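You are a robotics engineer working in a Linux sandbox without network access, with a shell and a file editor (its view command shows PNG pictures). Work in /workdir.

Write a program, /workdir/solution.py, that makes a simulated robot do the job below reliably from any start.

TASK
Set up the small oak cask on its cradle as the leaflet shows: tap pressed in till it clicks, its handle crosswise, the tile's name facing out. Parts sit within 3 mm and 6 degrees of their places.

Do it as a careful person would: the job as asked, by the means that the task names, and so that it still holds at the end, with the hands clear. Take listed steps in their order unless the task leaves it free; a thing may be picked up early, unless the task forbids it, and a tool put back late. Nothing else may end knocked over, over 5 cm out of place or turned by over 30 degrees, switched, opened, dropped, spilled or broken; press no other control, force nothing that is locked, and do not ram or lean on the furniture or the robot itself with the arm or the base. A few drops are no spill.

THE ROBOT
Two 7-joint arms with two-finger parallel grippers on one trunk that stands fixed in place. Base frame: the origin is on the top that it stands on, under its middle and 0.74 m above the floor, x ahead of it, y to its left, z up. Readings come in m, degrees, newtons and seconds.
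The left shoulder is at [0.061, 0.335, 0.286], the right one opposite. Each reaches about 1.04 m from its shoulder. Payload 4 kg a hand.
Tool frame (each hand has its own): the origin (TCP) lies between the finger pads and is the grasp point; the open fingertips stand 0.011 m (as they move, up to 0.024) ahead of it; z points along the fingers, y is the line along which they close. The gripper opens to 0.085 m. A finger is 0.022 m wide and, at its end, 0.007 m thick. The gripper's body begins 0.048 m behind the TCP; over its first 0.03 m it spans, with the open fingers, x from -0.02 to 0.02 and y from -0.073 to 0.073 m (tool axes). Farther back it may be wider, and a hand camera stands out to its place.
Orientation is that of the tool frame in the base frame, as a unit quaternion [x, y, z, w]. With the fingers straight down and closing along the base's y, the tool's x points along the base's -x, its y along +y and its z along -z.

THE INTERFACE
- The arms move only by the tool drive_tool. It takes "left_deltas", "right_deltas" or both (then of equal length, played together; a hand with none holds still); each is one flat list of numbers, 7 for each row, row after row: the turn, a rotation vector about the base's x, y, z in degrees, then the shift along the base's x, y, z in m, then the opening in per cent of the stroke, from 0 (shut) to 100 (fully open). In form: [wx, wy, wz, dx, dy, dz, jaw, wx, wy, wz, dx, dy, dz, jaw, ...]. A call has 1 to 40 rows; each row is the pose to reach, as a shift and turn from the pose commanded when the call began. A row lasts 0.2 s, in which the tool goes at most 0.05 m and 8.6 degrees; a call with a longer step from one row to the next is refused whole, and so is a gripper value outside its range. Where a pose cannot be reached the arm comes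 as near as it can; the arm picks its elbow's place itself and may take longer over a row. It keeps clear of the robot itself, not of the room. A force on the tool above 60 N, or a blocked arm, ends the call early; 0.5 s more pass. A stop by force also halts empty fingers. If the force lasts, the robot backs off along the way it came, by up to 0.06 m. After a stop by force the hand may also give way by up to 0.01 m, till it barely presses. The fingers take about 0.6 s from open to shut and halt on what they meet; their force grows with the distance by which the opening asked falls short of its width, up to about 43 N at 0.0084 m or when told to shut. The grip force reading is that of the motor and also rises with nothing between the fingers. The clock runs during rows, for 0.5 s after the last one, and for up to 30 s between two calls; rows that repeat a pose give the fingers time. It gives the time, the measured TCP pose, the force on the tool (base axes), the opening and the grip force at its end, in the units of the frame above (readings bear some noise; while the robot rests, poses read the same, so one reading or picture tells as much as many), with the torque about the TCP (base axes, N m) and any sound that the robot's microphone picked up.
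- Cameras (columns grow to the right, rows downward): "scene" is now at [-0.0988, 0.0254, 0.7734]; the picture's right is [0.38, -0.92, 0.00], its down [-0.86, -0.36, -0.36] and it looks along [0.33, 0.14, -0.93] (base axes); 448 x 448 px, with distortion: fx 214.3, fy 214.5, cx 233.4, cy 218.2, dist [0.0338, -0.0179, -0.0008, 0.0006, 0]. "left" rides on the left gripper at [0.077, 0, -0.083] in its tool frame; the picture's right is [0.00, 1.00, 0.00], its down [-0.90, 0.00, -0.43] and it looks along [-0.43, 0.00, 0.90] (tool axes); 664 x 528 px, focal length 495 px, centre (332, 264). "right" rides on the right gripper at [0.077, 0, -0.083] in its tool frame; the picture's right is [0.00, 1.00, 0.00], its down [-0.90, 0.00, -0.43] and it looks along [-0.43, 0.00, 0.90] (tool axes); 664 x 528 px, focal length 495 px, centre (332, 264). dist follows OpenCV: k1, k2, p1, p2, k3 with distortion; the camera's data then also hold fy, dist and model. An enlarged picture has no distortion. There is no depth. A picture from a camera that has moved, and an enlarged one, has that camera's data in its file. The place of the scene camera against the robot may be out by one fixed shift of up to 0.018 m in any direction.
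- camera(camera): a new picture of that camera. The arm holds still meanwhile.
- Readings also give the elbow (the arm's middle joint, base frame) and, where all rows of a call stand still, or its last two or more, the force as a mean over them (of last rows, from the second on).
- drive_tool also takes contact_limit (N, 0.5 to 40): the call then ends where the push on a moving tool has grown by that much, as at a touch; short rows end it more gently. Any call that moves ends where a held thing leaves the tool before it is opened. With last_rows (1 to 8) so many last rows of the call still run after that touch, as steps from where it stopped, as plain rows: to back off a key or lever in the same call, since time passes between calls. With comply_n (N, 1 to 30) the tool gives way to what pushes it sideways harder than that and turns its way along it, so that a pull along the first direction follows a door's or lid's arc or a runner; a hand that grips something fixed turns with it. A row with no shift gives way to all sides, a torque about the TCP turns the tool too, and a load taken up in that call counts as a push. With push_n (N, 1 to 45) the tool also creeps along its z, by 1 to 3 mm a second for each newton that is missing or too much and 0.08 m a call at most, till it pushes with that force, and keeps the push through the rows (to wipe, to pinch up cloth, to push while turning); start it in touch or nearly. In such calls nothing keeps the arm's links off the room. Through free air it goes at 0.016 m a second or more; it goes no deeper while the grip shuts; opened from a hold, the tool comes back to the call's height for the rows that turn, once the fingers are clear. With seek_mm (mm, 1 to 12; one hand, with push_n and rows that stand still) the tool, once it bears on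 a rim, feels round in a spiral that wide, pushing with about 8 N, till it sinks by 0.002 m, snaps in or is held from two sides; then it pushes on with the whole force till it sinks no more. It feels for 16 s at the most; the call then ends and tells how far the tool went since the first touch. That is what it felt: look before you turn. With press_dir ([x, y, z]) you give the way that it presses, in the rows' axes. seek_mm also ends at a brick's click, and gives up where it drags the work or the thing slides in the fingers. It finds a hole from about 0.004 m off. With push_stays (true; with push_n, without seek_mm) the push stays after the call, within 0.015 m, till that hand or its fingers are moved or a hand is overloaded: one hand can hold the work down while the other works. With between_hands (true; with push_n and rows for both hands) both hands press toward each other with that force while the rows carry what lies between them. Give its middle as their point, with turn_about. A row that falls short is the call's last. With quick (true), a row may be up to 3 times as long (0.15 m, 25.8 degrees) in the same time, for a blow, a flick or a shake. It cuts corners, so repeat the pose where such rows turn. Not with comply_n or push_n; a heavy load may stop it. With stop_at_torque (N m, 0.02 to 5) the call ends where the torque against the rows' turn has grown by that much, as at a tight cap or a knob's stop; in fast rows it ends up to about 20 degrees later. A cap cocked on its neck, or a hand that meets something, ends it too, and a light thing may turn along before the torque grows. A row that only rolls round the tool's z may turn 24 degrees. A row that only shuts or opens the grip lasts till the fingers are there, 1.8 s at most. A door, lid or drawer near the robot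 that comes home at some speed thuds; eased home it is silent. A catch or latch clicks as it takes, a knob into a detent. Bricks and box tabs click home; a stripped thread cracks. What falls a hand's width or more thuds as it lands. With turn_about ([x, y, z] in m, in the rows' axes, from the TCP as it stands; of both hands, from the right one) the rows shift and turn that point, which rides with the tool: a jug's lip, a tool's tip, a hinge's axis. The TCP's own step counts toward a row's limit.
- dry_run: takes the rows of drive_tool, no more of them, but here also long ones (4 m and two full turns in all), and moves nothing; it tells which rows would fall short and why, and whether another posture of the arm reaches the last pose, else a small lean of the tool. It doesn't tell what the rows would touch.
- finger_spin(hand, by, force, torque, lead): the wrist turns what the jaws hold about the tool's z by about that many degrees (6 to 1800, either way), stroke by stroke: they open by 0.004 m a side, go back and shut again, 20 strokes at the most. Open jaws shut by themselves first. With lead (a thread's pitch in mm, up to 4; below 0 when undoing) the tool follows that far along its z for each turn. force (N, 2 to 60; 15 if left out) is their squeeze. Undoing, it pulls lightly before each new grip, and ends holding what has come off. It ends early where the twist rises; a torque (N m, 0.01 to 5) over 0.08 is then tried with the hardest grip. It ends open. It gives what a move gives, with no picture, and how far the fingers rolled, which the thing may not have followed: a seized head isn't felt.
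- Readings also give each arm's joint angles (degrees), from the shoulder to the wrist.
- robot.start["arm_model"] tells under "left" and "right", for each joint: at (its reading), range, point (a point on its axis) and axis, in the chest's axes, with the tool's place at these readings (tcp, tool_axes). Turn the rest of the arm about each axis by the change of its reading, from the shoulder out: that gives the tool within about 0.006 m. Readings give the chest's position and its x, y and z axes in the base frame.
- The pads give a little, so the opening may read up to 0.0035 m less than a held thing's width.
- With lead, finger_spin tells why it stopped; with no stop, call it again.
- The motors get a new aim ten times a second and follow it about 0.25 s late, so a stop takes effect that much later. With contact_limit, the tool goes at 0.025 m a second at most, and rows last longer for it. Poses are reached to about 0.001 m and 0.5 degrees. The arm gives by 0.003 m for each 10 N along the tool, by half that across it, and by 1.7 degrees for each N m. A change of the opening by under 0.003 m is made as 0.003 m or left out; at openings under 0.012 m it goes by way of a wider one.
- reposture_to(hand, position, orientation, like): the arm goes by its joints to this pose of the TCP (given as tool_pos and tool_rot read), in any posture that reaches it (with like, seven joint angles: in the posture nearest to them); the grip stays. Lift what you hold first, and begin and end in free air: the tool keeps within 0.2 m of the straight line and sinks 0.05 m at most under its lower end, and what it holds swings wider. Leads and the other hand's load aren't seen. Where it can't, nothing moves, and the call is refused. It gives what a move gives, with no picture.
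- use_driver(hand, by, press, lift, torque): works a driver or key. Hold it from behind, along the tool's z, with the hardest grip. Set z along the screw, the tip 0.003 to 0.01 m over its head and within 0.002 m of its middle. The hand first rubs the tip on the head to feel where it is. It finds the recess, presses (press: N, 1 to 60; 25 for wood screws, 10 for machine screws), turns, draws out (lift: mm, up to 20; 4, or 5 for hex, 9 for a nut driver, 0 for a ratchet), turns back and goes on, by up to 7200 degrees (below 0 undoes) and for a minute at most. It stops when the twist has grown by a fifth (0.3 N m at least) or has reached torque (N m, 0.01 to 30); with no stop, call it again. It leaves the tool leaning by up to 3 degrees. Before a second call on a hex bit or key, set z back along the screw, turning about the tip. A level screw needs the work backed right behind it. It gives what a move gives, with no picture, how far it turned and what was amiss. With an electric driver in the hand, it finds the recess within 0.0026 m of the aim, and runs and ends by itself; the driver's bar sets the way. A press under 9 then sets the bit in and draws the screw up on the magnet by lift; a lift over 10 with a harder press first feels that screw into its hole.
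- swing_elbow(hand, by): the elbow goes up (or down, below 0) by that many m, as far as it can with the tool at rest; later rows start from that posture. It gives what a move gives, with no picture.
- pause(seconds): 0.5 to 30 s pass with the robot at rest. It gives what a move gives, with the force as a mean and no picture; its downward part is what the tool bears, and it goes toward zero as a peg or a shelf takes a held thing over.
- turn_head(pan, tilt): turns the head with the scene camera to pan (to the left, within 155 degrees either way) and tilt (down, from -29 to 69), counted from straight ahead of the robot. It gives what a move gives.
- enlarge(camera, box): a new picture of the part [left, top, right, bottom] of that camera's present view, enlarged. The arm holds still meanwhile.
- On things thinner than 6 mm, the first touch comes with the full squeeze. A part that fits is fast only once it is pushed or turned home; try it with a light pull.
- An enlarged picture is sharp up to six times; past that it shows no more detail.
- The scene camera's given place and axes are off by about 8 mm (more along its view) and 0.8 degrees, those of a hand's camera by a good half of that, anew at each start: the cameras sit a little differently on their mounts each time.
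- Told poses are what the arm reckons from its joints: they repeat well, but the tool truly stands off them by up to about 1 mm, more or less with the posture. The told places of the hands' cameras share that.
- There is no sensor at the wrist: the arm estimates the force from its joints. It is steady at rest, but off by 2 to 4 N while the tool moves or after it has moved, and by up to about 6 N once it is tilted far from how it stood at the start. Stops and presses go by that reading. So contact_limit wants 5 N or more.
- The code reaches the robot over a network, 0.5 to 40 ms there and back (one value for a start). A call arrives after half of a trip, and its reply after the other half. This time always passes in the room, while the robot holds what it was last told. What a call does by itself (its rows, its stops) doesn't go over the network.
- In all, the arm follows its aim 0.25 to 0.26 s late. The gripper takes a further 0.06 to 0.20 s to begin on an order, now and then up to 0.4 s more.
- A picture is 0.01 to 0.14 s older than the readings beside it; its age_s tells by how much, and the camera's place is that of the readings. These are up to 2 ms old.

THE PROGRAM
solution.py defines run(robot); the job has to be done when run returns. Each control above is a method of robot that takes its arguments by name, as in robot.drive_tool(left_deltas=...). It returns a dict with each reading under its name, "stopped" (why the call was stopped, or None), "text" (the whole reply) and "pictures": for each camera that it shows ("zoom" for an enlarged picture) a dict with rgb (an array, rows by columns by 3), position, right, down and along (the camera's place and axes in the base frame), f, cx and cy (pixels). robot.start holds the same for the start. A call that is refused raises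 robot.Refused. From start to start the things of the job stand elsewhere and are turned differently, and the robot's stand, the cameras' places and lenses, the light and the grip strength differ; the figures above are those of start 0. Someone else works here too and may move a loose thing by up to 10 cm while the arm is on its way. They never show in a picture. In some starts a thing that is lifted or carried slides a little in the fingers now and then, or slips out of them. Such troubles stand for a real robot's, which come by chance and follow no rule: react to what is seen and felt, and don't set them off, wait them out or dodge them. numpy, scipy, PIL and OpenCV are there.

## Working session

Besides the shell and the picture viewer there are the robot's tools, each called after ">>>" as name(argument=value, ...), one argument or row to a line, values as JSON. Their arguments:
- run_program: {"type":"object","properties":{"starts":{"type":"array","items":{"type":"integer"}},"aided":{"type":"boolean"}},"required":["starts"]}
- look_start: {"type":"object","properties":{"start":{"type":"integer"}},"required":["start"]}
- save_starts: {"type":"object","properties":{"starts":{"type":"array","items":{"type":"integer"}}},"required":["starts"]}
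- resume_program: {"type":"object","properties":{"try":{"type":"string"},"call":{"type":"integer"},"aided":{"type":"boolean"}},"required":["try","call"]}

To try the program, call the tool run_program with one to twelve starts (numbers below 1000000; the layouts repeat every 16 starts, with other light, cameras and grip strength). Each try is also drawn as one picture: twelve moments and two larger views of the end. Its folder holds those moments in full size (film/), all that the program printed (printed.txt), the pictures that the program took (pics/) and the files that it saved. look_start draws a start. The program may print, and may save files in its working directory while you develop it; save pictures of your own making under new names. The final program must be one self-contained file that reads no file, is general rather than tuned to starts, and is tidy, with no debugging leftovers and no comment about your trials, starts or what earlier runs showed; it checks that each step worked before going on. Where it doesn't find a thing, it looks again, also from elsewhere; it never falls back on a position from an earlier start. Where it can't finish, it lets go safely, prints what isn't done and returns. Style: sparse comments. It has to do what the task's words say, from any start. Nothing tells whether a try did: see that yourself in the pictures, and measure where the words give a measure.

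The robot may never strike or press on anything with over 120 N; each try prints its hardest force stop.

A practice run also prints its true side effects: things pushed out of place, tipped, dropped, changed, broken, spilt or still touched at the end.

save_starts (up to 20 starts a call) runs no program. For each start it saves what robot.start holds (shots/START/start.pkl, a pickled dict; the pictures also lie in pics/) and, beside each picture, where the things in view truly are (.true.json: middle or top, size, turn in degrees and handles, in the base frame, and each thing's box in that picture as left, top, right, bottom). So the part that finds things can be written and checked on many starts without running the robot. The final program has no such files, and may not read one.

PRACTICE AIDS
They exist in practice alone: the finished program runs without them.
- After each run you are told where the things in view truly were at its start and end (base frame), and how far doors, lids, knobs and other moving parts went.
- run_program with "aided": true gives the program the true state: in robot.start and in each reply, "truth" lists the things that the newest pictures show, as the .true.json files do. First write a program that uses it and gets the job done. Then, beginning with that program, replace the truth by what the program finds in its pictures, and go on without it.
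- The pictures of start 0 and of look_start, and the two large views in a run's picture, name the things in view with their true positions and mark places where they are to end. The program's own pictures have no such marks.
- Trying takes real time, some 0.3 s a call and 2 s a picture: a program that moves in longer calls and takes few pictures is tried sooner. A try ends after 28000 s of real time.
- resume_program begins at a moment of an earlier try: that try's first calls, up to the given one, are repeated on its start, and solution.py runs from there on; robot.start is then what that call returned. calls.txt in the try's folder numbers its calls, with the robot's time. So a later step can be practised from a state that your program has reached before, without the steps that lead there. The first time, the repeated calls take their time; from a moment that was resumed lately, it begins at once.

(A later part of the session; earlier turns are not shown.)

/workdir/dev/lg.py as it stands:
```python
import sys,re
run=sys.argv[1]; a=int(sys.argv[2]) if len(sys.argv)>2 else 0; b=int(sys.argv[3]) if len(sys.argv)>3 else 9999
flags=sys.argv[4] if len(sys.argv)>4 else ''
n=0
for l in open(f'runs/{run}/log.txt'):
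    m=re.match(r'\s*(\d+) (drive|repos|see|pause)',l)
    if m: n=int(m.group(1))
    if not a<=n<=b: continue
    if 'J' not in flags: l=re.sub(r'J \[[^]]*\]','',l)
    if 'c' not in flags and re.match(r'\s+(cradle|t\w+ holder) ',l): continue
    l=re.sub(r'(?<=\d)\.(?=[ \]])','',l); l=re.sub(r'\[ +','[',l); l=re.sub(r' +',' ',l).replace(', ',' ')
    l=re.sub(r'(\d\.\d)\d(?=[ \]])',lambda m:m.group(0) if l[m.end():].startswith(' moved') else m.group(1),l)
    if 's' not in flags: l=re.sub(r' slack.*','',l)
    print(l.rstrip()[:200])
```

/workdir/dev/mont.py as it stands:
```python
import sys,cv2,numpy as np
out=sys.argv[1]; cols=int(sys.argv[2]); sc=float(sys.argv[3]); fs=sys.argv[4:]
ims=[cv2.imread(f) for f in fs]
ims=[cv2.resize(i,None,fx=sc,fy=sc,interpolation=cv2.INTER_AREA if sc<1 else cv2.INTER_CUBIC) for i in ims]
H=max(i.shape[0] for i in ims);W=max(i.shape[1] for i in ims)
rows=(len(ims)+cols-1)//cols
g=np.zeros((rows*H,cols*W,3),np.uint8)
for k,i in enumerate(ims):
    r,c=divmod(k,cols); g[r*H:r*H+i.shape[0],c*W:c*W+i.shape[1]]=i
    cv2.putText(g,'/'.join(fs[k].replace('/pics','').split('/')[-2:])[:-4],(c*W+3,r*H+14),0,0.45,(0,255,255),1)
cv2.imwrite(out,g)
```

>>> run_program(
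  starts=[152,153,154,155,156,157,158,159,160,161,162,163],
)

```text
start 152: the program ran to its end; ended at 506 s after 260 calls; force stops 0; side effects: none; picture: runs/039_start152/film.png
truly, at the start (base frame, m): cask cradle middle [0.256, 0.103, 0.042], turned 90.0 degrees; name tile middle [0.128, -0.191, 0.034], turned 74.0 degrees; drip cup middle [0.297, -0.136, 0.015], turned 106.0 degrees; small oak cask middle [0.061, 0.172, 0.074], turned -158.0 degrees; tap handle middle [0.274, 0.403, 0.032], turned 128.0 degrees; cask bung middle [0.241, 0.447, 0.031], turned 128.0 degrees; vent peg middle [0.149, -0.119, 0.033], turned 74.0 degrees; wooden tap middle [0.324, 0.338, 0.028], turned -142.0 degrees; tap holder middle [0.286, 0.387, 0.012], turned 128.0 degrees; tile holder middle [0.137, -0.162, 0.012], turned 74.0 degrees
truly, at the end (base frame, m): cask cradle middle [0.257, 0.107, 0.042], turned 91.0 degrees; name tile middle [0.325, 0.075, 0.034], turned 90.0 degrees; drip cup middle [0.236, 0.191, 0.027], turned 106.0 degrees; small oak cask middle [0.237, 0.074, 0.118], turned -179.0 degrees; tap handle middle [0.236, 0.19, 0.108], turned -89.0 degrees; cask bung middle [0.237, 0.074, 0.181], turned 121.0 degrees; vent peg middle [0.237, 0.074, 0.199], turned 59.0 degrees; wooden tap middle [0.236, 0.163, 0.084], turned -179.0 degrees; tap holder middle [0.286, 0.387, 0.012], turned 128.0 degrees; tile holder middle [0.137, -0.162, 0.012], turned 74.0 degrees
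Trying again: the tile did not go in.
The cask is set up.

start 153: the program ran to its end; ended at 450 s after 226 calls; force stops 0; side effects: none; picture: runs/039_start153/film.png
truly, at the start (base frame, m): cask cradle middle [0.306, 0.152, 0.042], turned 90.0 degrees; name tile middle [0.113, -0.098, 0.034], turned 86.0 degrees; drip cup middle [0.36, -0.033, 0.015], turned 127.0 degrees; small oak cask middle [0.078, 0.157, 0.074], turned -178.0 degrees; tap handle middle [0.3, 0.492, 0.032], turned 115.0 degrees; cask bung middle [0.277, 0.542, 0.031], turned 115.0 degrees; wooden tap middle [0.334, 0.417, 0.028], turned -155.0 degrees; tap holder middle [0.308, 0.474, 0.012], turned 115.0 degrees; tile holder middle [0.115, -0.069, 0.012], turned 86.0 degrees
truly, at the end (base frame, m): cask cradle middle [0.306, 0.153, 0.042], turned 90.0 degrees; name tile middle [0.373, 0.12, 0.034], turned 91.0 degrees; drip cup middle [0.285, 0.237, 0.027], turned 127.0 degrees; small oak cask middle [0.285, 0.12, 0.118], turned 180.0 degrees; tap handle middle [0.285, 0.236, 0.108], turned 90.0 degrees; cask bung middle [0.285, 0.12, 0.181], turned 120.0 degrees; vent peg middle [0.285, 0.12, 0.199], turned 90.0 degrees; wooden tap middle [0.285, 0.209, 0.084], turned 180.0 degrees; tap holder middle [0.308, 0.474, 0.012], turned 115.0 degrees; tile holder middle [0.115, -0.069, 0.012], turned 86.0 degrees
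Trying again: the cup is not where it was expected.
The cask is set up.

start 154: the program ran to its end; ended at 435 s after 217 calls; force stops 0; side effects: none; picture: runs/039_start154/film.png
truly, at the start (base frame, m): cask cradle middle [0.306, 0.152, 0.042], turned 90.0 degrees; name tile middle [0.148, -0.173, 0.034], turned 110.0 degrees; drip cup middle [0.351, -0.119, 0.015], turned 103.0 degrees; small oak cask middle [0.103, 0.151, 0.074], turned -163.0 degrees; tap handle middle [0.262, 0.435, 0.032], turned 125.0 degrees; cask bung middle [0.231, 0.48, 0.031], turned 125.0 degrees; vent peg middle [0.122, -0.103, 0.033], turned 110.0 degrees; wooden tap middle [0.309, 0.366, 0.028], turned -145.0 degrees; tap holder middle [0.273, 0.418, 0.012], turned 125.0 degrees; tile holder middle [0.137, -0.145, 0.012], turned 110.0 degrees; cask chock middle [0.103, 0.151, 0.02], turned 107.0 degrees
truly, at the end (base frame, m): cask cradle middle [0.307, 0.153, 0.042], turned 90.0 degrees; name tile middle [0.374, 0.12, 0.034], turned 90.0 degrees; drip cup middle [0.286, 0.238, 0.027], turned 103.0 degrees; small oak cask middle [0.286, 0.12, 0.118], turned 180.0 degrees; tap handle middle [0.285, 0.237, 0.108], turned -90.0 degrees; cask bung middle [0.286, 0.121, 0.181], turned 120.0 degrees; vent peg middle [0.286, 0.121, 0.199], turned 119.0 degrees; wooden tap middle [0.286, 0.209, 0.084], turned 180.0 degrees; tap holder middle [0.274, 0.417, 0.012], turned 124.0 degrees; tile holder middle [0.137, -0.145, 0.012], turned 110.0 degrees
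The cask is set up.

start 155: the program ran to its end; ended at 452 s after 222 calls; force stops 0; side effects: none; picture: runs/039_start155/film.png
truly, at the start (base frame, m): cask cradle middle [0.306, 0.252, 0.042], turned 90.0 degrees; name tile middle [0.136, -0.074, 0.034], turned 96.0 degrees; drip cup middle [0.24, -0.05, 0.015], turned 96.0 degrees; small oak cask middle [0.135, 0.167, 0.074], turned 174.0 degrees; tap handle middle [0.267, 0.602, 0.032], turned 109.0 degrees; cask bung middle [0.25, 0.654, 0.031], turned 109.0 degrees; vent peg middle [0.129, 0.001, 0.033], turned 96.0 degrees; wooden tap middle [0.294, 0.524, 0.028], turned -161.0 degrees; tap holder middle [0.274, 0.583, 0.012], turned 109.0 degrees; tile holder middle [0.133, -0.044, 0.012], turned 96.0 degrees; cask chock middle [0.135, 0.167, 0.02], turned 84.0 degrees
truly, at the end (base frame, m): cask cradle middle [0.305, 0.252, 0.042], turned 90.0 degrees; name tile middle [0.372, 0.219, 0.034], turned 90.0 degrees; drip cup middle [0.285, 0.336, 0.027], turned 98.0 degrees; small oak cask middle [0.284, 0.219, 0.118], turned -180.0 degrees; tap handle middle [0.284, 0.335, 0.108], turned 90.0 degrees; cask bung middle [0.285, 0.219, 0.181], turned 120.0 degrees; vent peg middle [0.285, 0.219, 0.199], turned 94.0 degrees; wooden tap middle [0.285, 0.308, 0.084], turned -180.0 degrees; tap holder middle [0.274, 0.583, 0.012], turned 109.0 degrees; tile holder middle [0.133, -0.044, 0.012], turned 96.0 degrees
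The cask is set up.

start 156: the program ran to its end; ended at 432 s after 218 calls; force stops 0; side effects: none; picture: runs/039_start156/film.png
truly, at the start (base frame, m): cask cradle middle [0.306, 0.152, 0.042], turned 90.0 degrees; name tile middle [0.206, -0.163, 0.034], turned 115.0 degrees; drip cup middle [0.38, -0.083, 0.015], turned 124.0 degrees; small oak cask middle [0.124, 0.184, 0.074], turned 177.0 degrees; tap handle middle [0.273, 0.486, 0.032], turned 59.0 degrees; cask bung middle [0.301, 0.533, 0.031], turned 59.0 degrees; vent peg middle [0.175, -0.095, 0.033], turned 115.0 degrees; wooden tap middle [0.231, 0.415, 0.028], turned 149.0 degrees; tap holder middle [0.263, 0.469, 0.012], turned 59.0 degrees; tile holder middle [0.193, -0.136, 0.012], turned 115.0 degrees
truly, at the end (base frame, m): cask cradle middle [0.306, 0.153, 0.042], turned 90.0 degrees; name tile middle [0.374, 0.121, 0.034], turned 89.0 degrees; drip cup middle [0.286, 0.237, 0.027], turned 123.0 degrees; small oak cask middle [0.285, 0.12, 0.118], turned 180.0 degrees; tap handle middle [0.285, 0.236, 0.108], turned 89.0 degrees; cask bung middle [0.285, 0.12, 0.181], turned 60.0 degrees; vent peg middle [0.286, 0.12, 0.199], turned 120.0 degrees; wooden tap middle [0.285, 0.209, 0.084], turned 180.0 degrees; tap holder middle [0.263, 0.469, 0.012], turned 59.0 degrees; tile holder middle [0.193, -0.136, 0.012], turned 115.0 degrees
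The cask is set up.

start 157: the program ran to its end; ended at 797 s after 400 calls; force stops 0; side effects: none; picture: runs/039_start157/film.png
truly, at the start (base frame, m): cask cradle middle [0.306, 0.153, 0.042], turned 90.0 degrees; name tile middle [0.121, -0.105, 0.034], turned 67.0 degrees; drip cup middle [0.377, -0.094, 0.015], turned 102.0 degrees; small oak cask middle [0.072, 0.163, 0.074], turned -176.0 degrees; tap handle middle [0.282, 0.439, 0.032], turned 95.0 degrees; cask bung middle [0.277, 0.494, 0.031], turned 95.0 degrees; vent peg middle [0.15, -0.036, 0.033], turned 67.0 degrees; wooden tap middle [0.29, 0.357, 0.028], turned -175.0 degrees; tap holder middle [0.284, 0.42, 0.012], turned 95.0 degrees; tile holder middle [0.132, -0.078, 0.012], turned 67.0 degrees
truly, at the end (base frame, m): cask cradle middle [0.305, 0.153, 0.042], turned 90.0 degrees; name tile middle [0.373, 0.121, 0.034], turned 90.0 degrees; drip cup middle [0.284, 0.238, 0.027], turned 102.0 degrees; small oak cask middle [0.285, 0.118, 0.118], turned -180.0 degrees; tap handle middle [0.284, 0.235, 0.107], turned 90.0 degrees; cask bung middle [0.285, 0.119, 0.181], turned 91.0 degrees; vent peg middle [0.285, 0.12, 0.199], turned 60.0 degrees; wooden tap middle [0.284, 0.207, 0.083], turned -180.0 degrees; tap holder middle [0.284, 0.42, 0.012], turned 95.0 degrees; tile holder middle [0.132, -0.078, 0.012], turned 67.0 degrees
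Trying again: the cask is off the middle of the cradle.
Trying again: the cask is off the middle of the cradle.
Trying again: the cask is off the middle of the cradle.
The cask is set up.

start 158: the program ran to its end; ended at 468 s after 233 calls; force stops 0; side effects: none; picture: runs/039_start158/film.png
truly, at the start (base frame, m): cask cradle middle [0.306, 0.152, 0.042], turned 90.0 degrees; name tile middle [0.106, -0.126, 0.034], turned 84.0 degrees; drip cup middle [0.347, -0.029, 0.015], turned 117.0 degrees; small oak cask middle [0.121, 0.162, 0.074], turned 162.0 degrees; tap handle middle [0.235, 0.466, 0.032], turned 111.0 degrees; cask bung middle [0.216, 0.517, 0.031], turned 111.0 degrees; vent peg middle [0.114, -0.052, 0.033], turned 84.0 degrees; wooden tap middle [0.265, 0.388, 0.028], turned -159.0 degrees; tap holder middle [0.242, 0.447, 0.012], turned 111.0 degrees; cask chock middle [0.121, 0.162, 0.02], turned 72.0 degrees; tile holder middle [0.109, -0.096, 0.012], turned 84.0 degrees
truly, at the end (base frame, m): cask cradle middle [0.308, 0.15, 0.042], turned 90.0 degrees; name tile middle [0.376, 0.118, 0.034], turned 91.0 degrees; drip cup middle [0.288, 0.234, 0.027], turned 118.0 degrees; small oak cask middle [0.287, 0.118, 0.118], turned -180.0 degrees; tap handle middle [0.286, 0.234, 0.108], turned 90.0 degrees; cask bung middle [0.288, 0.118, 0.181], turned 120.0 degrees; vent peg middle [0.288, 0.119, 0.199], turned 90.0 degrees; wooden tap middle [0.287, 0.207, 0.084], turned -180.0 degrees; tap holder middle [0.242, 0.447, 0.012], turned 111.0 degrees; tile holder middle [0.109, -0.096, 0.012], turned 84.0 degrees
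The cask is set up.

start 159: the program ran to its end; ended at 438 s after 219 calls; force stops 0; side effects: none; picture: runs/039_start159/film.png
truly, at the start (base frame, m): cask cradle middle [0.306, 0.252, 0.042], turned 90.0 degrees; name tile middle [0.132, -0.07, 0.034], turned 95.0 degrees; drip cup middle [0.225, 0.01, 0.015], turned 67.0 degrees; small oak cask middle [0.11, 0.17, 0.074], turned 158.0 degrees; tap handle middle [0.32, 0.534, 0.032], turned 70.0 degrees; cask bung middle [0.339, 0.586, 0.031], turned 70.0 degrees; wooden tap middle [0.292, 0.457, 0.028], turned 160.0 degrees; tap holder middle [0.313, 0.516, 0.012], turned 70.0 degrees; tile holder middle [0.129, -0.04, 0.012], turned 95.0 degrees; cask chock middle [0.11, 0.17, 0.02], turned 68.0 degrees
truly, at the end (base frame, m): cask cradle middle [0.307, 0.253, 0.042], turned 90.0 degrees; name tile middle [0.374, 0.221, 0.034], turned 89.0 degrees; drip cup middle [0.286, 0.337, 0.027], turned 69.0 degrees; small oak cask middle [0.286, 0.221, 0.118], turned -180.0 degrees; tap handle middle [0.285, 0.337, 0.108], turned 90.0 degrees; cask bung middle [0.286, 0.22, 0.181], turned 60.0 degrees; vent peg middle [0.286, 0.221, 0.199], turned 90.0 degrees; wooden tap middle [0.286, 0.309, 0.084], turned -180.0 degrees; tap holder middle [0.312, 0.515, 0.012], turned 70.0 degrees; tile holder middle [0.129, -0.04, 0.012], turned 95.0 degrees
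The cask is set up.

start 160: the program ran to its end; ended at 422 s after 220 calls; force stops 0; side effects: none; picture: runs/039_start160/film.png
truly, at the start (base frame, m): cask cradle middle [0.256, 0.152, 0.042], turned 90.0 degrees; name tile middle [0.155, -0.102, 0.034], turned 103.0 degrees; drip cup middle [0.268, -0.156, 0.015], turned 95.0 degrees; small oak cask middle [0.086, 0.16, 0.074], turned 174.0 degrees; tap handle middle [0.243, 0.448, 0.032], turned 107.0 degrees; cask bung middle [0.227, 0.5, 0.031], turned 107.0 degrees; wooden tap middle [0.268, 0.369, 0.028], turned -163.0 degrees; tap holder middle [0.249, 0.429, 0.012], turned 107.0 degrees; tile holder middle [0.148, -0.073, 0.012], turned 103.0 degrees; cask chock middle [0.086, 0.16, 0.02], turned 84.0 degrees
truly, at the end (base frame, m): cask cradle middle [0.256, 0.151, 0.042], turned 90.0 degrees; name tile middle [0.323, 0.119, 0.034], turned 91.0 degrees; drip cup middle [0.235, 0.234, 0.027], turned 95.0 degrees; small oak cask middle [0.235, 0.118, 0.118], turned 180.0 degrees; tap handle middle [0.235, 0.235, 0.108], turned 91.0 degrees; cask bung middle [0.235, 0.118, 0.181], turned 120.0 degrees; vent peg middle [0.235, 0.119, 0.199], turned 90.0 degrees; wooden tap middle [0.235, 0.207, 0.084], turned 180.0 degrees; tap holder middle [0.249, 0.428, 0.012], turned 107.0 degrees; tile holder middle [0.148, -0.073, 0.012], turned 103.0 degrees
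The cask is set up.

start 161: the program ran to its end; ended at 428 s after 220 calls; force stops 0; side effects: none; picture: runs/039_start161/film.png
truly, at the start (base frame, m): cask cradle middle [0.356, 0.202, 0.042], turned 90.0 degrees; name tile middle [0.147, -0.108, 0.034], turned 58.0 degrees; drip cup middle [0.377, -0.094, 0.015], turned 62.0 degrees; small oak cask middle [0.159, 0.125, 0.074], turned -167.0 degrees; tap handle middle [0.324, 0.578, 0.032], turned 110.0 degrees; cask bung middle [0.305, 0.629, 0.031], turned 110.0 degrees; vent peg middle [0.187, -0.045, 0.033], turned 58.0 degrees; wooden tap middle [0.352, 0.5, 0.028], turned -160.0 degrees; tap holder middle [0.33, 0.559, 0.012], turned 110.0 degrees; tile holder middle [0.163, -0.083, 0.012], turned 58.0 degrees; cask chock middle [0.159, 0.125, 0.02], turned 103.0 degrees
truly, at the end (base frame, m): cask cradle middle [0.356, 0.204, 0.042], turned 90.0 degrees; name tile middle [0.423, 0.171, 0.034], turned 89.0 degrees; drip cup middle [0.335, 0.288, 0.027], turned 63.0 degrees; small oak cask middle [0.335, 0.171, 0.118], turned 180.0 degrees; tap handle middle [0.335, 0.287, 0.108], turned 90.0 degrees; cask bung middle [0.335, 0.17, 0.181], turned 119.0 degrees; vent peg middle [0.335, 0.171, 0.199], turned 60.0 degrees; wooden tap middle [0.335, 0.259, 0.084], turned 180.0 degrees; tap holder middle [0.33, 0.559, 0.012], turned 110.0 degrees; tile holder middle [0.163, -0.083, 0.012], turned 58.0 degrees
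The cask is set up.

start 162: the program ran to its end; ended at 430 s after 220 calls; force stops 0; side effects: none; picture: runs/039_start162/film.png
truly, at the start (base frame, m): cask cradle middle [0.356, 0.202, 0.042], turned 90.0 degrees; drip cup middle [0.385, 0.01, 0.015], turned 82.0 degrees; small oak cask middle [0.132, 0.156, 0.074], turned -147.0 degrees; tap handle middle [0.267, 0.537, 0.032], turned 111.0 degrees; cask bung middle [0.247, 0.588, 0.031], turned 111.0 degrees; wooden tap middle [0.297, 0.46, 0.028], turned -159.0 degrees; tap holder middle [0.274, 0.518, 0.012], turned 111.0 degrees; tile holder middle [0.142, -0.042, 0.012], turned 127.0 degrees; cask chock middle [0.132, 0.156, 0.02], turned 123.0 degrees
truly, at the end (base frame, m): cask cradle middle [0.356, 0.202, 0.042], turned 90.0 degrees; name tile middle [0.422, 0.17, 0.034], turned 89.0 degrees; drip cup middle [0.335, 0.287, 0.027], turned 85.0 degrees; small oak cask middle [0.335, 0.169, 0.118], turned 180.0 degrees; tap handle middle [0.335, 0.285, 0.108], turned 89.0 degrees; cask bung middle [0.335, 0.169, 0.181], turned 120.0 degrees; vent peg middle [0.336, 0.169, 0.199], turned 120.0 degrees; wooden tap middle [0.335, 0.258, 0.084], turned 180.0 degrees; tap holder middle [0.274, 0.518, 0.012], turned 111.0 degrees; tile holder middle [0.142, -0.042, 0.012], turned 127.0 degrees
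The cask is set up.

start 163: the program ran to its end; ended at 680 s after 307 calls; force stops 0; side effects: none; picture: runs/039_start163/film.png
truly, at the start (base frame, m): cask cradle middle [0.356, 0.203, 0.042], turned 90.0 degrees; name tile middle [0.201, -0.063, 0.034], turned 73.0 degrees; drip cup middle [0.34, -0.105, 0.015], turned 111.0 degrees; small oak cask middle [0.164, 0.154, 0.074], turned -173.0 degrees; tap handle middle [0.196, 0.492, 0.032], turned 96.0 degrees; cask bung middle [0.19, 0.546, 0.031], turned 96.0 degrees; wooden tap middle [0.204, 0.409, 0.028], turned -174.0 degrees; tile holder middle [0.21, -0.035, 0.012], turned 73.0 degrees; cask chock middle [0.164, 0.154, 0.02], turned 97.0 degrees; tap holder middle [0.198, 0.472, 0.012], turned 96.0 degrees
truly, at the end (base frame, m): cask cradle middle [0.358, 0.203, 0.042], turned 90.0 degrees; name tile middle [0.425, 0.17, 0.034], turned 89.0 degrees; drip cup middle [0.338, 0.287, 0.027], turned 110.0 degrees; small oak cask middle [0.337, 0.174, 0.118], turned 180.0 degrees; tap handle middle [0.341, 0.289, 0.109], turned 90.0 degrees; cask bung middle [0.188, 0.546, 0.031], turned 96.0 degrees; wooden tap middle [0.335, 0.263, 0.085], turned -180.0 degrees; tap holder middle [0.196, 0.471, 0.012], turned 96.0 degrees; tile holder middle [0.21, -0.035, 0.012], turned 73.0 degrees
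Trying again: the handle does not sit right.
Trying again: the handle does not sit right.
Trying again: the handle does not sit right.
Trying again: the handle does not sit right.
Gave up, since the handle does not sit right. Not done: the handle, centring the cask, the bung, the vent peg, the last check.
```

```bash
cd /workdir && python3 dev/lg.py 039_start163 86 200 c | cut -c1-170
```

```text
 86 drive r [344.3 44.7 164 ] F [-1.1 1.3 -2.3] [3.0 3.5 -0.1] w 63.7 g 0.0
 87 drive r [344 44.5 289.8] F [-1.1 1.3 -2.4] [2.6 1.4 -1.0] w 63.7 g 0.0
 88 repos r [335.4 134.2 290 ] F [-0.9 1.4 -2.3] [0.2 0.2 -0.9] w 63.7 g 0.2
 89 drive r [334.9 135.1 245.7] F [-1.0 1.5 -2.3] [0.4 0.3 1.0] w 63.7 g 0.1
90 see r
 cradle 0.90 moved [1.1 -0.5 0 -0.0 -0.0 0.1]
 cask 0.92 moved [1.1 -1.0 1.0 0.0 -0.0 -0.1] seat [-0.1 -2.1 0.0 -0.3 -0.0 -0.1]
 91 drive r [335 144 195.2] F [-1.0 1.4 -2.3] [1.0 0.8 -0.1] w 63.7 g 0.0
 92 drive r [335.1 144.5 188.4] F [-1.1 1.4 -2.2] [-0.4 -1.0 6.3] w 63.9 g 1.8
 93 drive r [335 144.5 188 ] F [-1.1 1.3 -2.3] [-2.1 -3.0 18.8] w 64.9 g 7.7
 94 drive r [334.7 144.5 188.5] F [-1.1 1.4 -2.3] [-2.4 -3.6 31.6] w 63.9 g 14.0
 95 drive r [333.6 144.4 187.9] F [-1.0 1.4 -2.3] [-2.9 -3.1 40.2] w 65.1 g 17.2
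 96 drive r [333.4 144.3 187.8] F [-0.9 1.4 -2.3] [-1.1 0.5 40.9] w 65.5 g 18.6
== set_in tap 96
 97 drive l [336.7 340.9 104.2] F [-1.8 1.8 -1.1] [-1.1 0.6 40.9] w 23.9 g 56.5
98 see l
 cradle 0.78 moved [-1.3 1.0 -0 -0.0 0 -0.0]
 cask 0.82 moved [-1.2 2.1 -0.0 0.3 0.3 0.1] seat [-0.0 -1.0 -0.0 -0.0 0.2 0.0]
 tap 0.78 moved [2.1 0.0 -23.0 0.0 13.7 -0.7] inhand [-9.1 -0.1 37.1]
 99 drive l [335.3 331.1 125.3] F [-0.9 2.4 -1.5] [-1.0 0.5 40.8] w 23.9 g 56.4
100 see l
 cradle 0.74 moved [0.0 0.2 -0.0 -0.0 -0 -0.0]
 cask 0.74 moved [0.0 0.1 -0.1 -0.4 -0.7 0.0] seat [-0.1 -1.2 -0.2 -0.4 -0.4 0.0]
 tap 0.81 moved [0.0 0.0 -0.1 0.0 -0.1 -0.1 ] inhand [-9.3 -0.1 37.3]
 101 drive l [334.3 325.5 124 ] F [-1.3 2.8 0.9] [-1.1 0.5 40.8] w 23.9 g 56.7
 102 drive l [335.4 321.4 124.3] F [-3.8 11.3 1.5] [-1.1 0.5 40.9] w 23.9 g 55.9
 103 drive l [337.5 318 124.9] F [-5.2 28.8 1.6] [-1.0 -3.0 42.6] w 23.9 g 56.3
 104 drive l [334.7 331 123.9] F [-1.0 0.1 -0.8] [-0.8 -2.1 42.3] w 23.9 g 56.6
105 see l
 cradle 0.91 moved [0.5 -2.1 -0.0 -0.0 -0 -0.3 ]
 cask 0.79 moved [0.4 -2.5 0.1 0.2 0.2 -0.2] seat [-0.1 -1.6 -0.0 -0.2 -0.1 0.1]
 tap 0.80 moved [-1.2 -0.5 0.6 -0.3 0.4 -0.3] inhand [-10 -0.0 36.7]
 106 drive l [336.4 322.6 123.7] F [-2.3 1.2 -0.8] [-0.8 -1.9 42.3] w 23.9 g 56.5
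 107 drive l [336.4 318.4 124.3] F [-3.1 11.3 0.9] [-0.8 -1.9 42.3] w 23.9 g 57.0
 108 drive l [336.3 327.4 123.9] F [-1.6 0.1 -1.5] [-0.7 -2.0 42.3] w 23.9 g 56.8
109 see l
 cradle 0.88 moved [0.0 -0.2 -0.0 -0.0 -0.0 0.1]
 cask 0.77 moved [0.0 -0.0 -0.1 -0.1 0.1 0.0] seat [-0.1 -1.4 -0.2 -0.3 -0 0.0]
 tap 0.77 moved [0.4 -0.0 0.0 -0.2 0.0 0.1] inhand [-9.8 -0.0 36.5]
 110 drive l [335.9 322.9 125.1] F [-2.8 1.2 -0.5] [-0.6 -1.8 42.1] w 23.9 g 56.5
 111 drive l [336.8 318.3 126.2] F [-3.5 10.7 -0.4] [-0.6 -1.8 42.2] w 23.9 g 56.8
 112 drive l [335.9 328.1 123.4] F [-2.3 1.7 1.2] [-0.6 -1.9 42.1] w 23.9 g 56.8
113 see l
 cradle 0.82 moved [0.0 -0.1 -0.0 -0.0 -0 0.0]
 cask 0.79 moved [0.1 0.0 -0.0 -0.0 0.0 0.0] seat [-0.0 -1.3 -0.2 -0.3 0.0 0.0]
 tap 0.80 moved [-0.1 0.2 -0.2 -0.0 -0.1 -0.0] inhand [-9.8 -0.0 36.5]
 114 drive l [335.6 323 121 ] F [-1.8 1.1 0.8] [-0.5 -1.6 42.1] w 23.9 g 57.3
 115 drive l [335.9 313.6 121.4] F [-0.3 0.9 -1.7] [-0.5 -1.6 42.1] w 23.9 g 56.9
 116 drive l [335.9 303.4 122.3] F [-0.9 5.3 -1.9] [-0.4 -1.6 42.1] w 23.9 g 55.9
 117 drive l [336.1 301.8 122.7] F [-0.6 1.6 -0.1] [-0.4 -1.5 42.1] w 37.5 g 0.1
 118 drive l [336.4 330 151.2] F [-2.5 1.0 0.3] [-0.4 -1.4 42.1] w 37.5 g 0.1
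119 see l
 cradle 0.77 moved [0.2 0.3 -0 -0.0 0 0.0]
 cask 0.86 moved [0.2 0.8 0.1 -0.0 0.1 0 ] seat [-0.0 -0.8 -0.1 -0.4 0.1 0.0]
 tap 0.81 moved [-4.1 0.2 -3.4 -0.4 -2.1 0.4] seat [-4.1 -0.1 -4.5 -0.6 -2.2 0.1]
== hold_down 119
== press_home tap 119
 120 drive l [335.7 341.4 130.2] F [-0.2 0.7 2.2] [-0.3 -1.3 42.0] w 0.0 g 45.3
 121 drive l [336.7 326.4 103.9] F [-1.7 1.3 -0.6] [-0.3 -1.3 42.1] w 0.0 g 45.7
 122 drive l [337 321.8 104.5] F [-1.9 7.6 2.1] [-0.3 -1.2 42.1] w 0.0 g 47.0
 123 drive l [336.7 318.9 105.4] [334 142.5 187.6] F [-1.6 7.2 0.4] [0.1 -1.3 43.3] w 0.0 g 46.5
 124 drive l [337.6 318.4 105.8] [334 142.4 187.5] F [-2.4 16.3 0.2] [0.8 -2.2 43.4] w 0.0 g 47.0
 125 drive l [338.2 317.9 106.2] [334 142.4 187.4] F [-2.9 22.3 -0.7] [-1.6 -9.1 45.7] w 0.0 g 46.4
 126 drive l [339 317.4 107 ] [333.9 142.4 187.3] F [-1.9 27.1 -0.4] [-0.1 -12.8 44.9] w 0.0 g 46.7
 127 drive l [339.6 316.9 108.1] [333.9 142.7 187.2] F [-1.2 34.6 -0.4] [-1.0 -20.4 47.2] w 0.0 g 46.7
 128 drive l [337.6 315.7 106.7] [334.2 143 187.3] F [-6.7 42.3 -6.3] [0.3 -22.8 45.5] w 0.0 g 46.7 heard: snap
 129 drive l [336.9 316.2 106 ] [334.1 142.5 187.5] F [0.9 20.6 4.3] [4.0 -6.8 40.3] w 0.0 g 47.1
 130 drive l [335.1 316.8 106.3] [334.1 142.3 187.6] F [0.0 3.3 -0.2] [2.9 -0.5 41.4] w 0.0 g 46.7
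 131 drive l [335.8 340.7 130 ] F [-1.3 0.3 -0.4] [2.9 -0.4 41.3] w 0.0 g 46.3
 132 drive l [336.1 340.9 130.3] F [-0.9 0.8 -0.6] [2.8 -0.4 41.4] w 44.4 g 0.0
133 see l
 cradle 0.89 moved [0.2 -0.8 -0.0 -0.0 -0 -0.1]
 cask 0.90 moved [0.0 -1.4 -0.0 0.3 0.1 -0.1] seat [-0.2 -1.4 -0.1 -0.0 0.3 0.0]
 tap 0.56 moved [1.0 0.1 0.6 -0.3 0.6 0.1] seat [-0.1 -0 -0.0 -0.1 0.3 0.2]
== fit_part handle 133
== take handle 133
== plan handle 133
 plan: side 96.0 90.0 lean 15.0 roll 0.0
 134 drive l [335.9 340.6 289.7] F [-0.1 1.6 -1.6] [2.8 -0.3 41.4] w 44.4 g 0.1
 135 repos l [193.6 511.2 290 ] F [0.8 0.7 0.3] [2.6 -0.2 41.4] w 44.4 g 0.0
 136 drive l [194.1 510.9 101.4] F [-0.8 1.1 1.3] [2.5 -0.1 41.3] w 44.4 g 0.1
137 see l
 tap holder 0.99 moved [-1.5 1.9 -0.0 -0 -0 0.0]
 handle 0.97 moved [-1.4 1.9 0.1 -0.1 -0.0 -0.0] seat [0.0 0.0 0.1 -0.1 -0.0 -0.0]
 138 drive l [192.2 506.2 87.5] F [-1.3 1.1 0.1] [2.6 -0.1 41.2] w 58.4 g 0.1
 139 drive l [192.9 495.8 53.3] F [-0.3 0.7 -0.1] [2.4 0.0 41.2] w 58.4 g 0.0
140 see l
 tap holder 0.94 moved [0.0 0.2 -0.0 -0 0 0.0]
 handle 0.98 moved [0.1 0.2 0.1 0.0 0.0 0.0] seat [0.1 0.0 0.3 -0.1 -0.0 -0.0]
 141 drive l [193 496.2 53.7] F [0.0 0.8 2.7] [2.5 0.0 41.3] w 37.5 g 56.2
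 142 drive l [193.3 496.3 78.6] F [0.4 0.7 -0.3] [2.4 0.0 41.3] w 37.5 g 57.1
== hold_down 142
== set_in handle 142
 143 drive l [337.2 288.2 176.3] F [-1.2 1.2 0.9] [2.3 0.3 41.2] w 37.5 g 56.6
144 see l
 cradle 0.73 moved [-0.4 -0.5 -0 -0.0 0 -0.0]
 cask 0.85 moved [-0.4 0.4 -0 -0.1 3.0 -0.2 ] seat [-0.1 -0.5 -0.1 -0.2 3.3 -0.0]
 tap 0.60 moved [-0.1 -0.1 -0.3 -7.4 -0.6 -0.1] seat [-0.0 1.2 -0.0 -4.5 -0.2 0.3]
 handle 0.74 moved [0.5 0.0 -0.3 0.0 0.0 -0.1] inhand [6.4 0.0 43.2]
 145 drive l [345.1 289 151.7] F [-0.5 0.9 0.1] [2.3 0.3 41.2] w 37.5 g 56.8
146 see l
 cradle 0.71 moved [-0.0 0.0 -0 -0 0 0 ]
 cask 0.76 moved [0.1 0.4 0.0 0.0 0.8 -0.1] seat [-0.0 -0.1 -0.0 -0.2 4.1 -0.2]
 tap 0.85 moved [-0.0 0.1 0.0 -1.4 -1.5 0.1] seat [0.3 1.3 -0.0 -5.1 -1.7 0.6]
 handle 0.76 moved [-0.0 -0.3 -0.3 -0.0 -0.1 0.1] inhand [6.4 0.0 43.3]
 147 drive l [345 290.6 147.8] F [-0.2 0.9 -0.6] [2.2 0.3 41.3] w 37.5 g 56.4
 148 drive l [344.5 289.9 139.2] F [-0.2 -0.1 0.4] [2.2 0.4 41.3] w 37.5 g 57.1
 149 drive l [342.4 289.5 128.2] F [0.5 -2.4 5.0] [2.2 0.5 41.1] w 37.5 g 56.9
 150 drive l [342.3 289.4 128.5] F [-0.1 1.7 -0.1] [2.2 0.5 41.2] w 51.3 g 0.1
 151 drive l [348.7 301.7 165.7] F [-0.7 1.7 -1.5] [2.2 0.5 41.2] w 51.3 g 0.0
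152 see l
 cradle 0.67 moved [-0.2 -0.2 -0 -0 -0 0.0]
 cask 0.79 moved [-0.1 -0.2 -0.1 -0.1 -2.3 0.2] seat [0.0 -0.1 -0.1 -0.4 1.8 -0.0]
 tap 0.56 moved [0.3 0.3 -0.3 3.7 0.3 1.3] seat [0.3 1.2 0.0 -3.7 -1.1 1.8]
 handle 0.90 moved [0.4 -0.7 0.3 1.0 -2.5 1.1] seat [-0.0 0.0 0.9 4.8 -1.8 -0.3]
== hold_down 152
== press_home handle 152
 153 drive l [346.1 293.8 188.8] F [-0.4 1.0 -1.6] [2.1 0.5 41.3] w 0.0 g 45.6
 154 drive l [343 284.1 159.9] F [-0.5 1.2 1.0] [2.1 0.6 41.2] w 0.0 g 44.9
 155 drive l [342.7 285.2 155.4] F [-0.8 1.3 5.6] [2.1 0.6 41.1] w 0.0 g 45.1
 156 drive l [342.9 285.4 155.1] [333.3 143.2 187.5] F [-1.0 2.4 14.0] [1.7 0.0 42.4] w 0.0 g 45.0
 157 drive l [343.2 286.1 154.8] [333.3 143.2 187.5] F [-0.4 2.1 16.6] [0.7 0.3 44.0] w 0.0 g 45.9
 158 drive l [341.2 286.1 156.3] [333.3 143.2 187.5] F [-0.6 -0.3 0.0] [0.5 0.2 44.2] w 0.0 g 45.3
 159 drive l [345.7 293.1 188.7] F [-0.4 1.3 -0.8] [0.6 0.2 44.1] w 0.0 g 45.4
 160 drive l [345.4 293 189 ] F [-0.7 0.9 -0.9] [0.5 0.3 44.1] w 58.4 g 0.1
161 see l
 cradle 0.71 moved [-0.1 0.1 -0 -0 -0 0.0]
 cask 0.89 moved [-0.1 0.0 -0 0.0 -1.6 0 ] seat [-0.0 -0.2 -0.1 -0.3 0.2 -0.0]
 tap 0.45 moved [-0.4 0.3 0.0 3.2 0.4 0.5] seat [-0.0 1 -0.0 -2.1 -0.6 2.4]
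 handle 0.91 moved [-0.0 0.0 -0.1 -0.0 0.3 0.1] seat [-0.6 0.8 0.7 8.0 -0.9 -0.8]
!! TROUBLE in fit_part the handle does not sit right
PRINT Trying again: the handle does not sit right.
== recover 161
 162 drive l [345.3 293.6 290.9] F [-0.1 1.0 -0.4] [0.6 0.4 44.1] w 58.4 g 0.0
 163 repos l [360 640 300.4] F [-0.5 -0.6 -0.2] [0.7 0.5 43.9] w 58.4 g 0.1
 164 drive r [332.9 143.6 192.4] F [-0.2 -0.3 -0.1] [-0.3 0.9 -0.7] w 74.7 g 0.1
 165 drive r [333 143.7 289.8] F [-0.2 -0.3 -0.1] [0.0 0.6 -0.7] w 74.7 g 0.1
 166 repos r [400.1 -250.1 300.5] F [-0.2 -0.2 -0.1] [0.6 1.9 -1.0] w 74.7 g 0.0
== fit_part handle 166
== hold_down 166
 167 drive r [400.4 -249.9 299.5] F [-0.2 -0.3 0.0] [0.6 1.6 -1.0] w 63.7 g 0.1
 168 repos r [335.5 134.1 289.8] F [-0.3 -0.3 -0.1] [2.5 0.0 -1.3] w 63.7 g 0.0
 169 drive r [335.5 132.9 246.9] F [-0.1 -0.3 -0.1] [0.2 1.4 0.1] w 63.7 g 0.1
170 see r
 cradle 0.94 moved [1.3 -0.5 -0 -0 -0.0 0.1]
 cask 0.87 moved [1.2 -1.1 0.2 0.3 -0.2 0 ] seat [-0.1 -0.8 0.0 -0.0 -0.0 -0.1]
 171 drive r [335.4 142.6 194.9] F [-0.2 -0.3 -0.1] [-0.1 0.2 -0.1] w 63.7 g 0.0
 172 drive r [335 142.4 188.3] F [-0.2 -0.3 -0.2] [-1.0 -0.3 7.4] w 63.9 g 2.2
 173 drive r [335.2 142.5 187.8] F [-0.3 -0.4 -0.2] [-1.9 -2.9 19.7] w 65.1 g 7.8
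 174 drive r [335.1 142.9 188.4] F [-0.3 -0.3 -0.2] [-2.5 -3.0 32.9] w 64.9 g 16.4
 175 drive r [334.8 143 188.1] F [-0.3 -0.3 -0.2] [-3.9 -3.4 40.2] w 65.5 g 20.2
 176 drive r [334.4 142.9 187.4] F [-0.2 -0.4 -0.2] [-0.7 0.5 41.3] w 66.5 g 23.2
== straighten handle 176
== plan handle 176
 plan: side 91.0 92.0 lean 0.0 roll 0.0
 177 repos l [353.3 282.4 290.4] F [-0.6 0.8 -0.2] [-0.6 0.8 41.2] w 58.4 g 0.0
 178 drive l [354.3 282.4 178.4] F [1.4 -0.6 -1.2] [-0.6 0.8 41.0] w 58.4 g 0.1
179 see l
 cradle 0.71 moved [-1.1 0.6 0 -0.0 -0 -0.0]
 cask 0.77 moved [-0.9 2.1 -0.1 -0.2 2.2 0.0] seat [-0.0 0.6 -0.1 -0.2 2.1 -0.0]
 tap 0.76 moved [-2.0 -1.8 -0.7 -3.6 0.7 -2.8 ] seat [0.0 1.1 -0.1 -3.6 0.2 -0.4]
 handle 0.87 moved [2.0 1.4 -1.0 1.0 0.1 -0.7] seat [-0.6 0.0 0.7 5.4 0.0 1.1]
 180 drive l [351.7 284.5 164 ] F [0.7 0.9 1.6] [-0.7 0.7 41.1] w 58.4 g 0.1
 181 drive l [344.2 284.7 129 ] F [1.2 0.8 0.5] [-0.6 0.9 41.0] w 58.4 g 0.0
182 see l
 cradle 0.79 moved [-0.0 0.8 -0 -0.0 0 -0.0]
 cask 0.54 moved [-0.0 -0 0.0 0.1 0.1 -0.3] seat [0.0 -0.2 -0.0 -0.1 2.3 -0.2]
 tap 0.63 moved [0.1 0.2 0.4 0.2 0.5 -0.2] seat [0.2 0.9 -0.1 -3.3 0.6 -0.3]
 handle 0.92 moved [-0.0 0.5 0.0 0.7 -0.1 -0.2] seat [-0.7 0.9 0.3 6.3 0.5 1.0]
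 183 drive l [344.1 284.7 129.5] F [0.8 0.7 3.0] [-0.6 1.0 41.1] w 38.0 g 56.8
 184 drive l [340.8 284 130.4] F [-0.1 0.1 1.7] [-0.5 1.0 41.0] w 38.0 g 57.2
 185 drive l [340.5 285 129.3] F [0.2 -0.2 -1.1] [-0.5 1.0 41.0] w 51.3 g 0.1
 186 drive l [344.3 285 169.1] F [0.1 1.4 -0.8] [-0.5 1.0 41.0] w 51.3 g 0.0
187 see l
 cradle 0.77 moved [-0.0 -0.1 -0 -0 0 0.0]
 cask 0.89 moved [-0.1 -0.1 -0.0 -0.1 0.4 0.3] seat [-0.0 -0.2 -0.1 -0.2 2.7 -0.0]
 tap 0.76 moved [-0.0 -0.8 -0.4 -0.9 -0.8 0.7] seat [0 1.0 -0.1 -3.7 -0.0 0.1]
 handle 0.82 moved [-0.0 0.7 -0.3 4.7 0.7 0.2] seat [-0.6 -0.1 0.7 4.6 -0.5 -0.5]
== hold_down 187
== press_home handle 187
 188 drive l [347.3 285.9 189 ] F [-0.6 1.1 -1.3] [-0.5 1.0 40.9] w 0.0 g 46.0
 189 drive l [344.3 286.1 158.9] F [0.9 0.9 0.2] [-0.5 1.0 41.0] w 0.0 g 45.6
 190 drive l [343.7 285.1 153.4] F [0.7 1.2 2.7] [-0.5 1.1 40.9] w 0.0 g 45.5
 191 drive l [343.6 285.1 153.2] [334.6 143.2 187.3] F [-0.5 0.2 12.5] [-0.3 -0.9 42.8] w 0.0 g 45.4
 192 drive l [342.9 285.2 153.1] [334.6 143.2 187.3] F [0.7 1.9 14.9] [-0.2 -0.8 42.7] w 0.0 g 45.3
 193 drive l [340.9 285.6 153.8] [334.5 143.1 187.2] F [1.3 0.6 -0.4] [-0.6 0.6 44.0] w 0.0 g 45.6
 194 drive l [347.5 285.7 189.1] F [0.0 0.8 -1.4] [-0.5 0.5 43.9] w 0.0 g 45.1
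 195 drive l [347.3 285.6 189.5] F [0.0 0.8 -1.4] [-0.5 0.6 43.9] w 58.0 g 0.1
196 see l
 cradle 0.76 moved [0.2 -0.9 -0 -0.0 0 0 ]
 cask 0.90 moved [0.2 0.1 0.0 0.0 -0.3 0.0] seat [-0.0 0.8 -0.0 -0.1 2.4 -0.0]
 tap 0.77 moved [-0.3 0.2 0.1 0.7 0.0 -0.1 ] seat [-0.1 0.9 -0.1 -3.3 -0.0 0.0]
 handle 0.89 moved [0.2 -0.2 0.0 -0.5 0.1 -0.3] seat [-0.7 -0.1 0.6 4.8 -0.3 -0.8]
!! TROUBLE in fit_part the handle does not sit right
PRINT Trying again: the handle does not sit right.
== recover 196
 197 drive l [347.6 285.7 290.3] F [-1.6 1.2 -0.3] [-0.7 0.6 43.3] w 58.0 g 0.0
 198 repos l [360.4 639.7 300.4] F [-0.3 0.0 -0.8] [-1.5 0.3 43.5] w 58.0 g 0.1
 199 drive r [334.5 142.7 192.4] F [-0.2 -0.1 -0.8] [0.1 0.9 -1.0] w 75.2 g 0.1
 200 drive r [334.4 142.1 289.7] F [-0.3 -0.2 -0.9] [-1.0 1.2 -0.6] w 75.2 g 0.0
```

```bash
cd /workdir && R=runs/039_start163; python3 dev/mont.py dev/m.png 3 0.8 $R/v098.jpg $R/v113.jpg $R/v119.jpg $R/v133.jpg $R/v144.jpg $R/v146.jpg $R/v161.jpg $R/v179.jpg $R/v196.jpg
```

```text
(no output)
```

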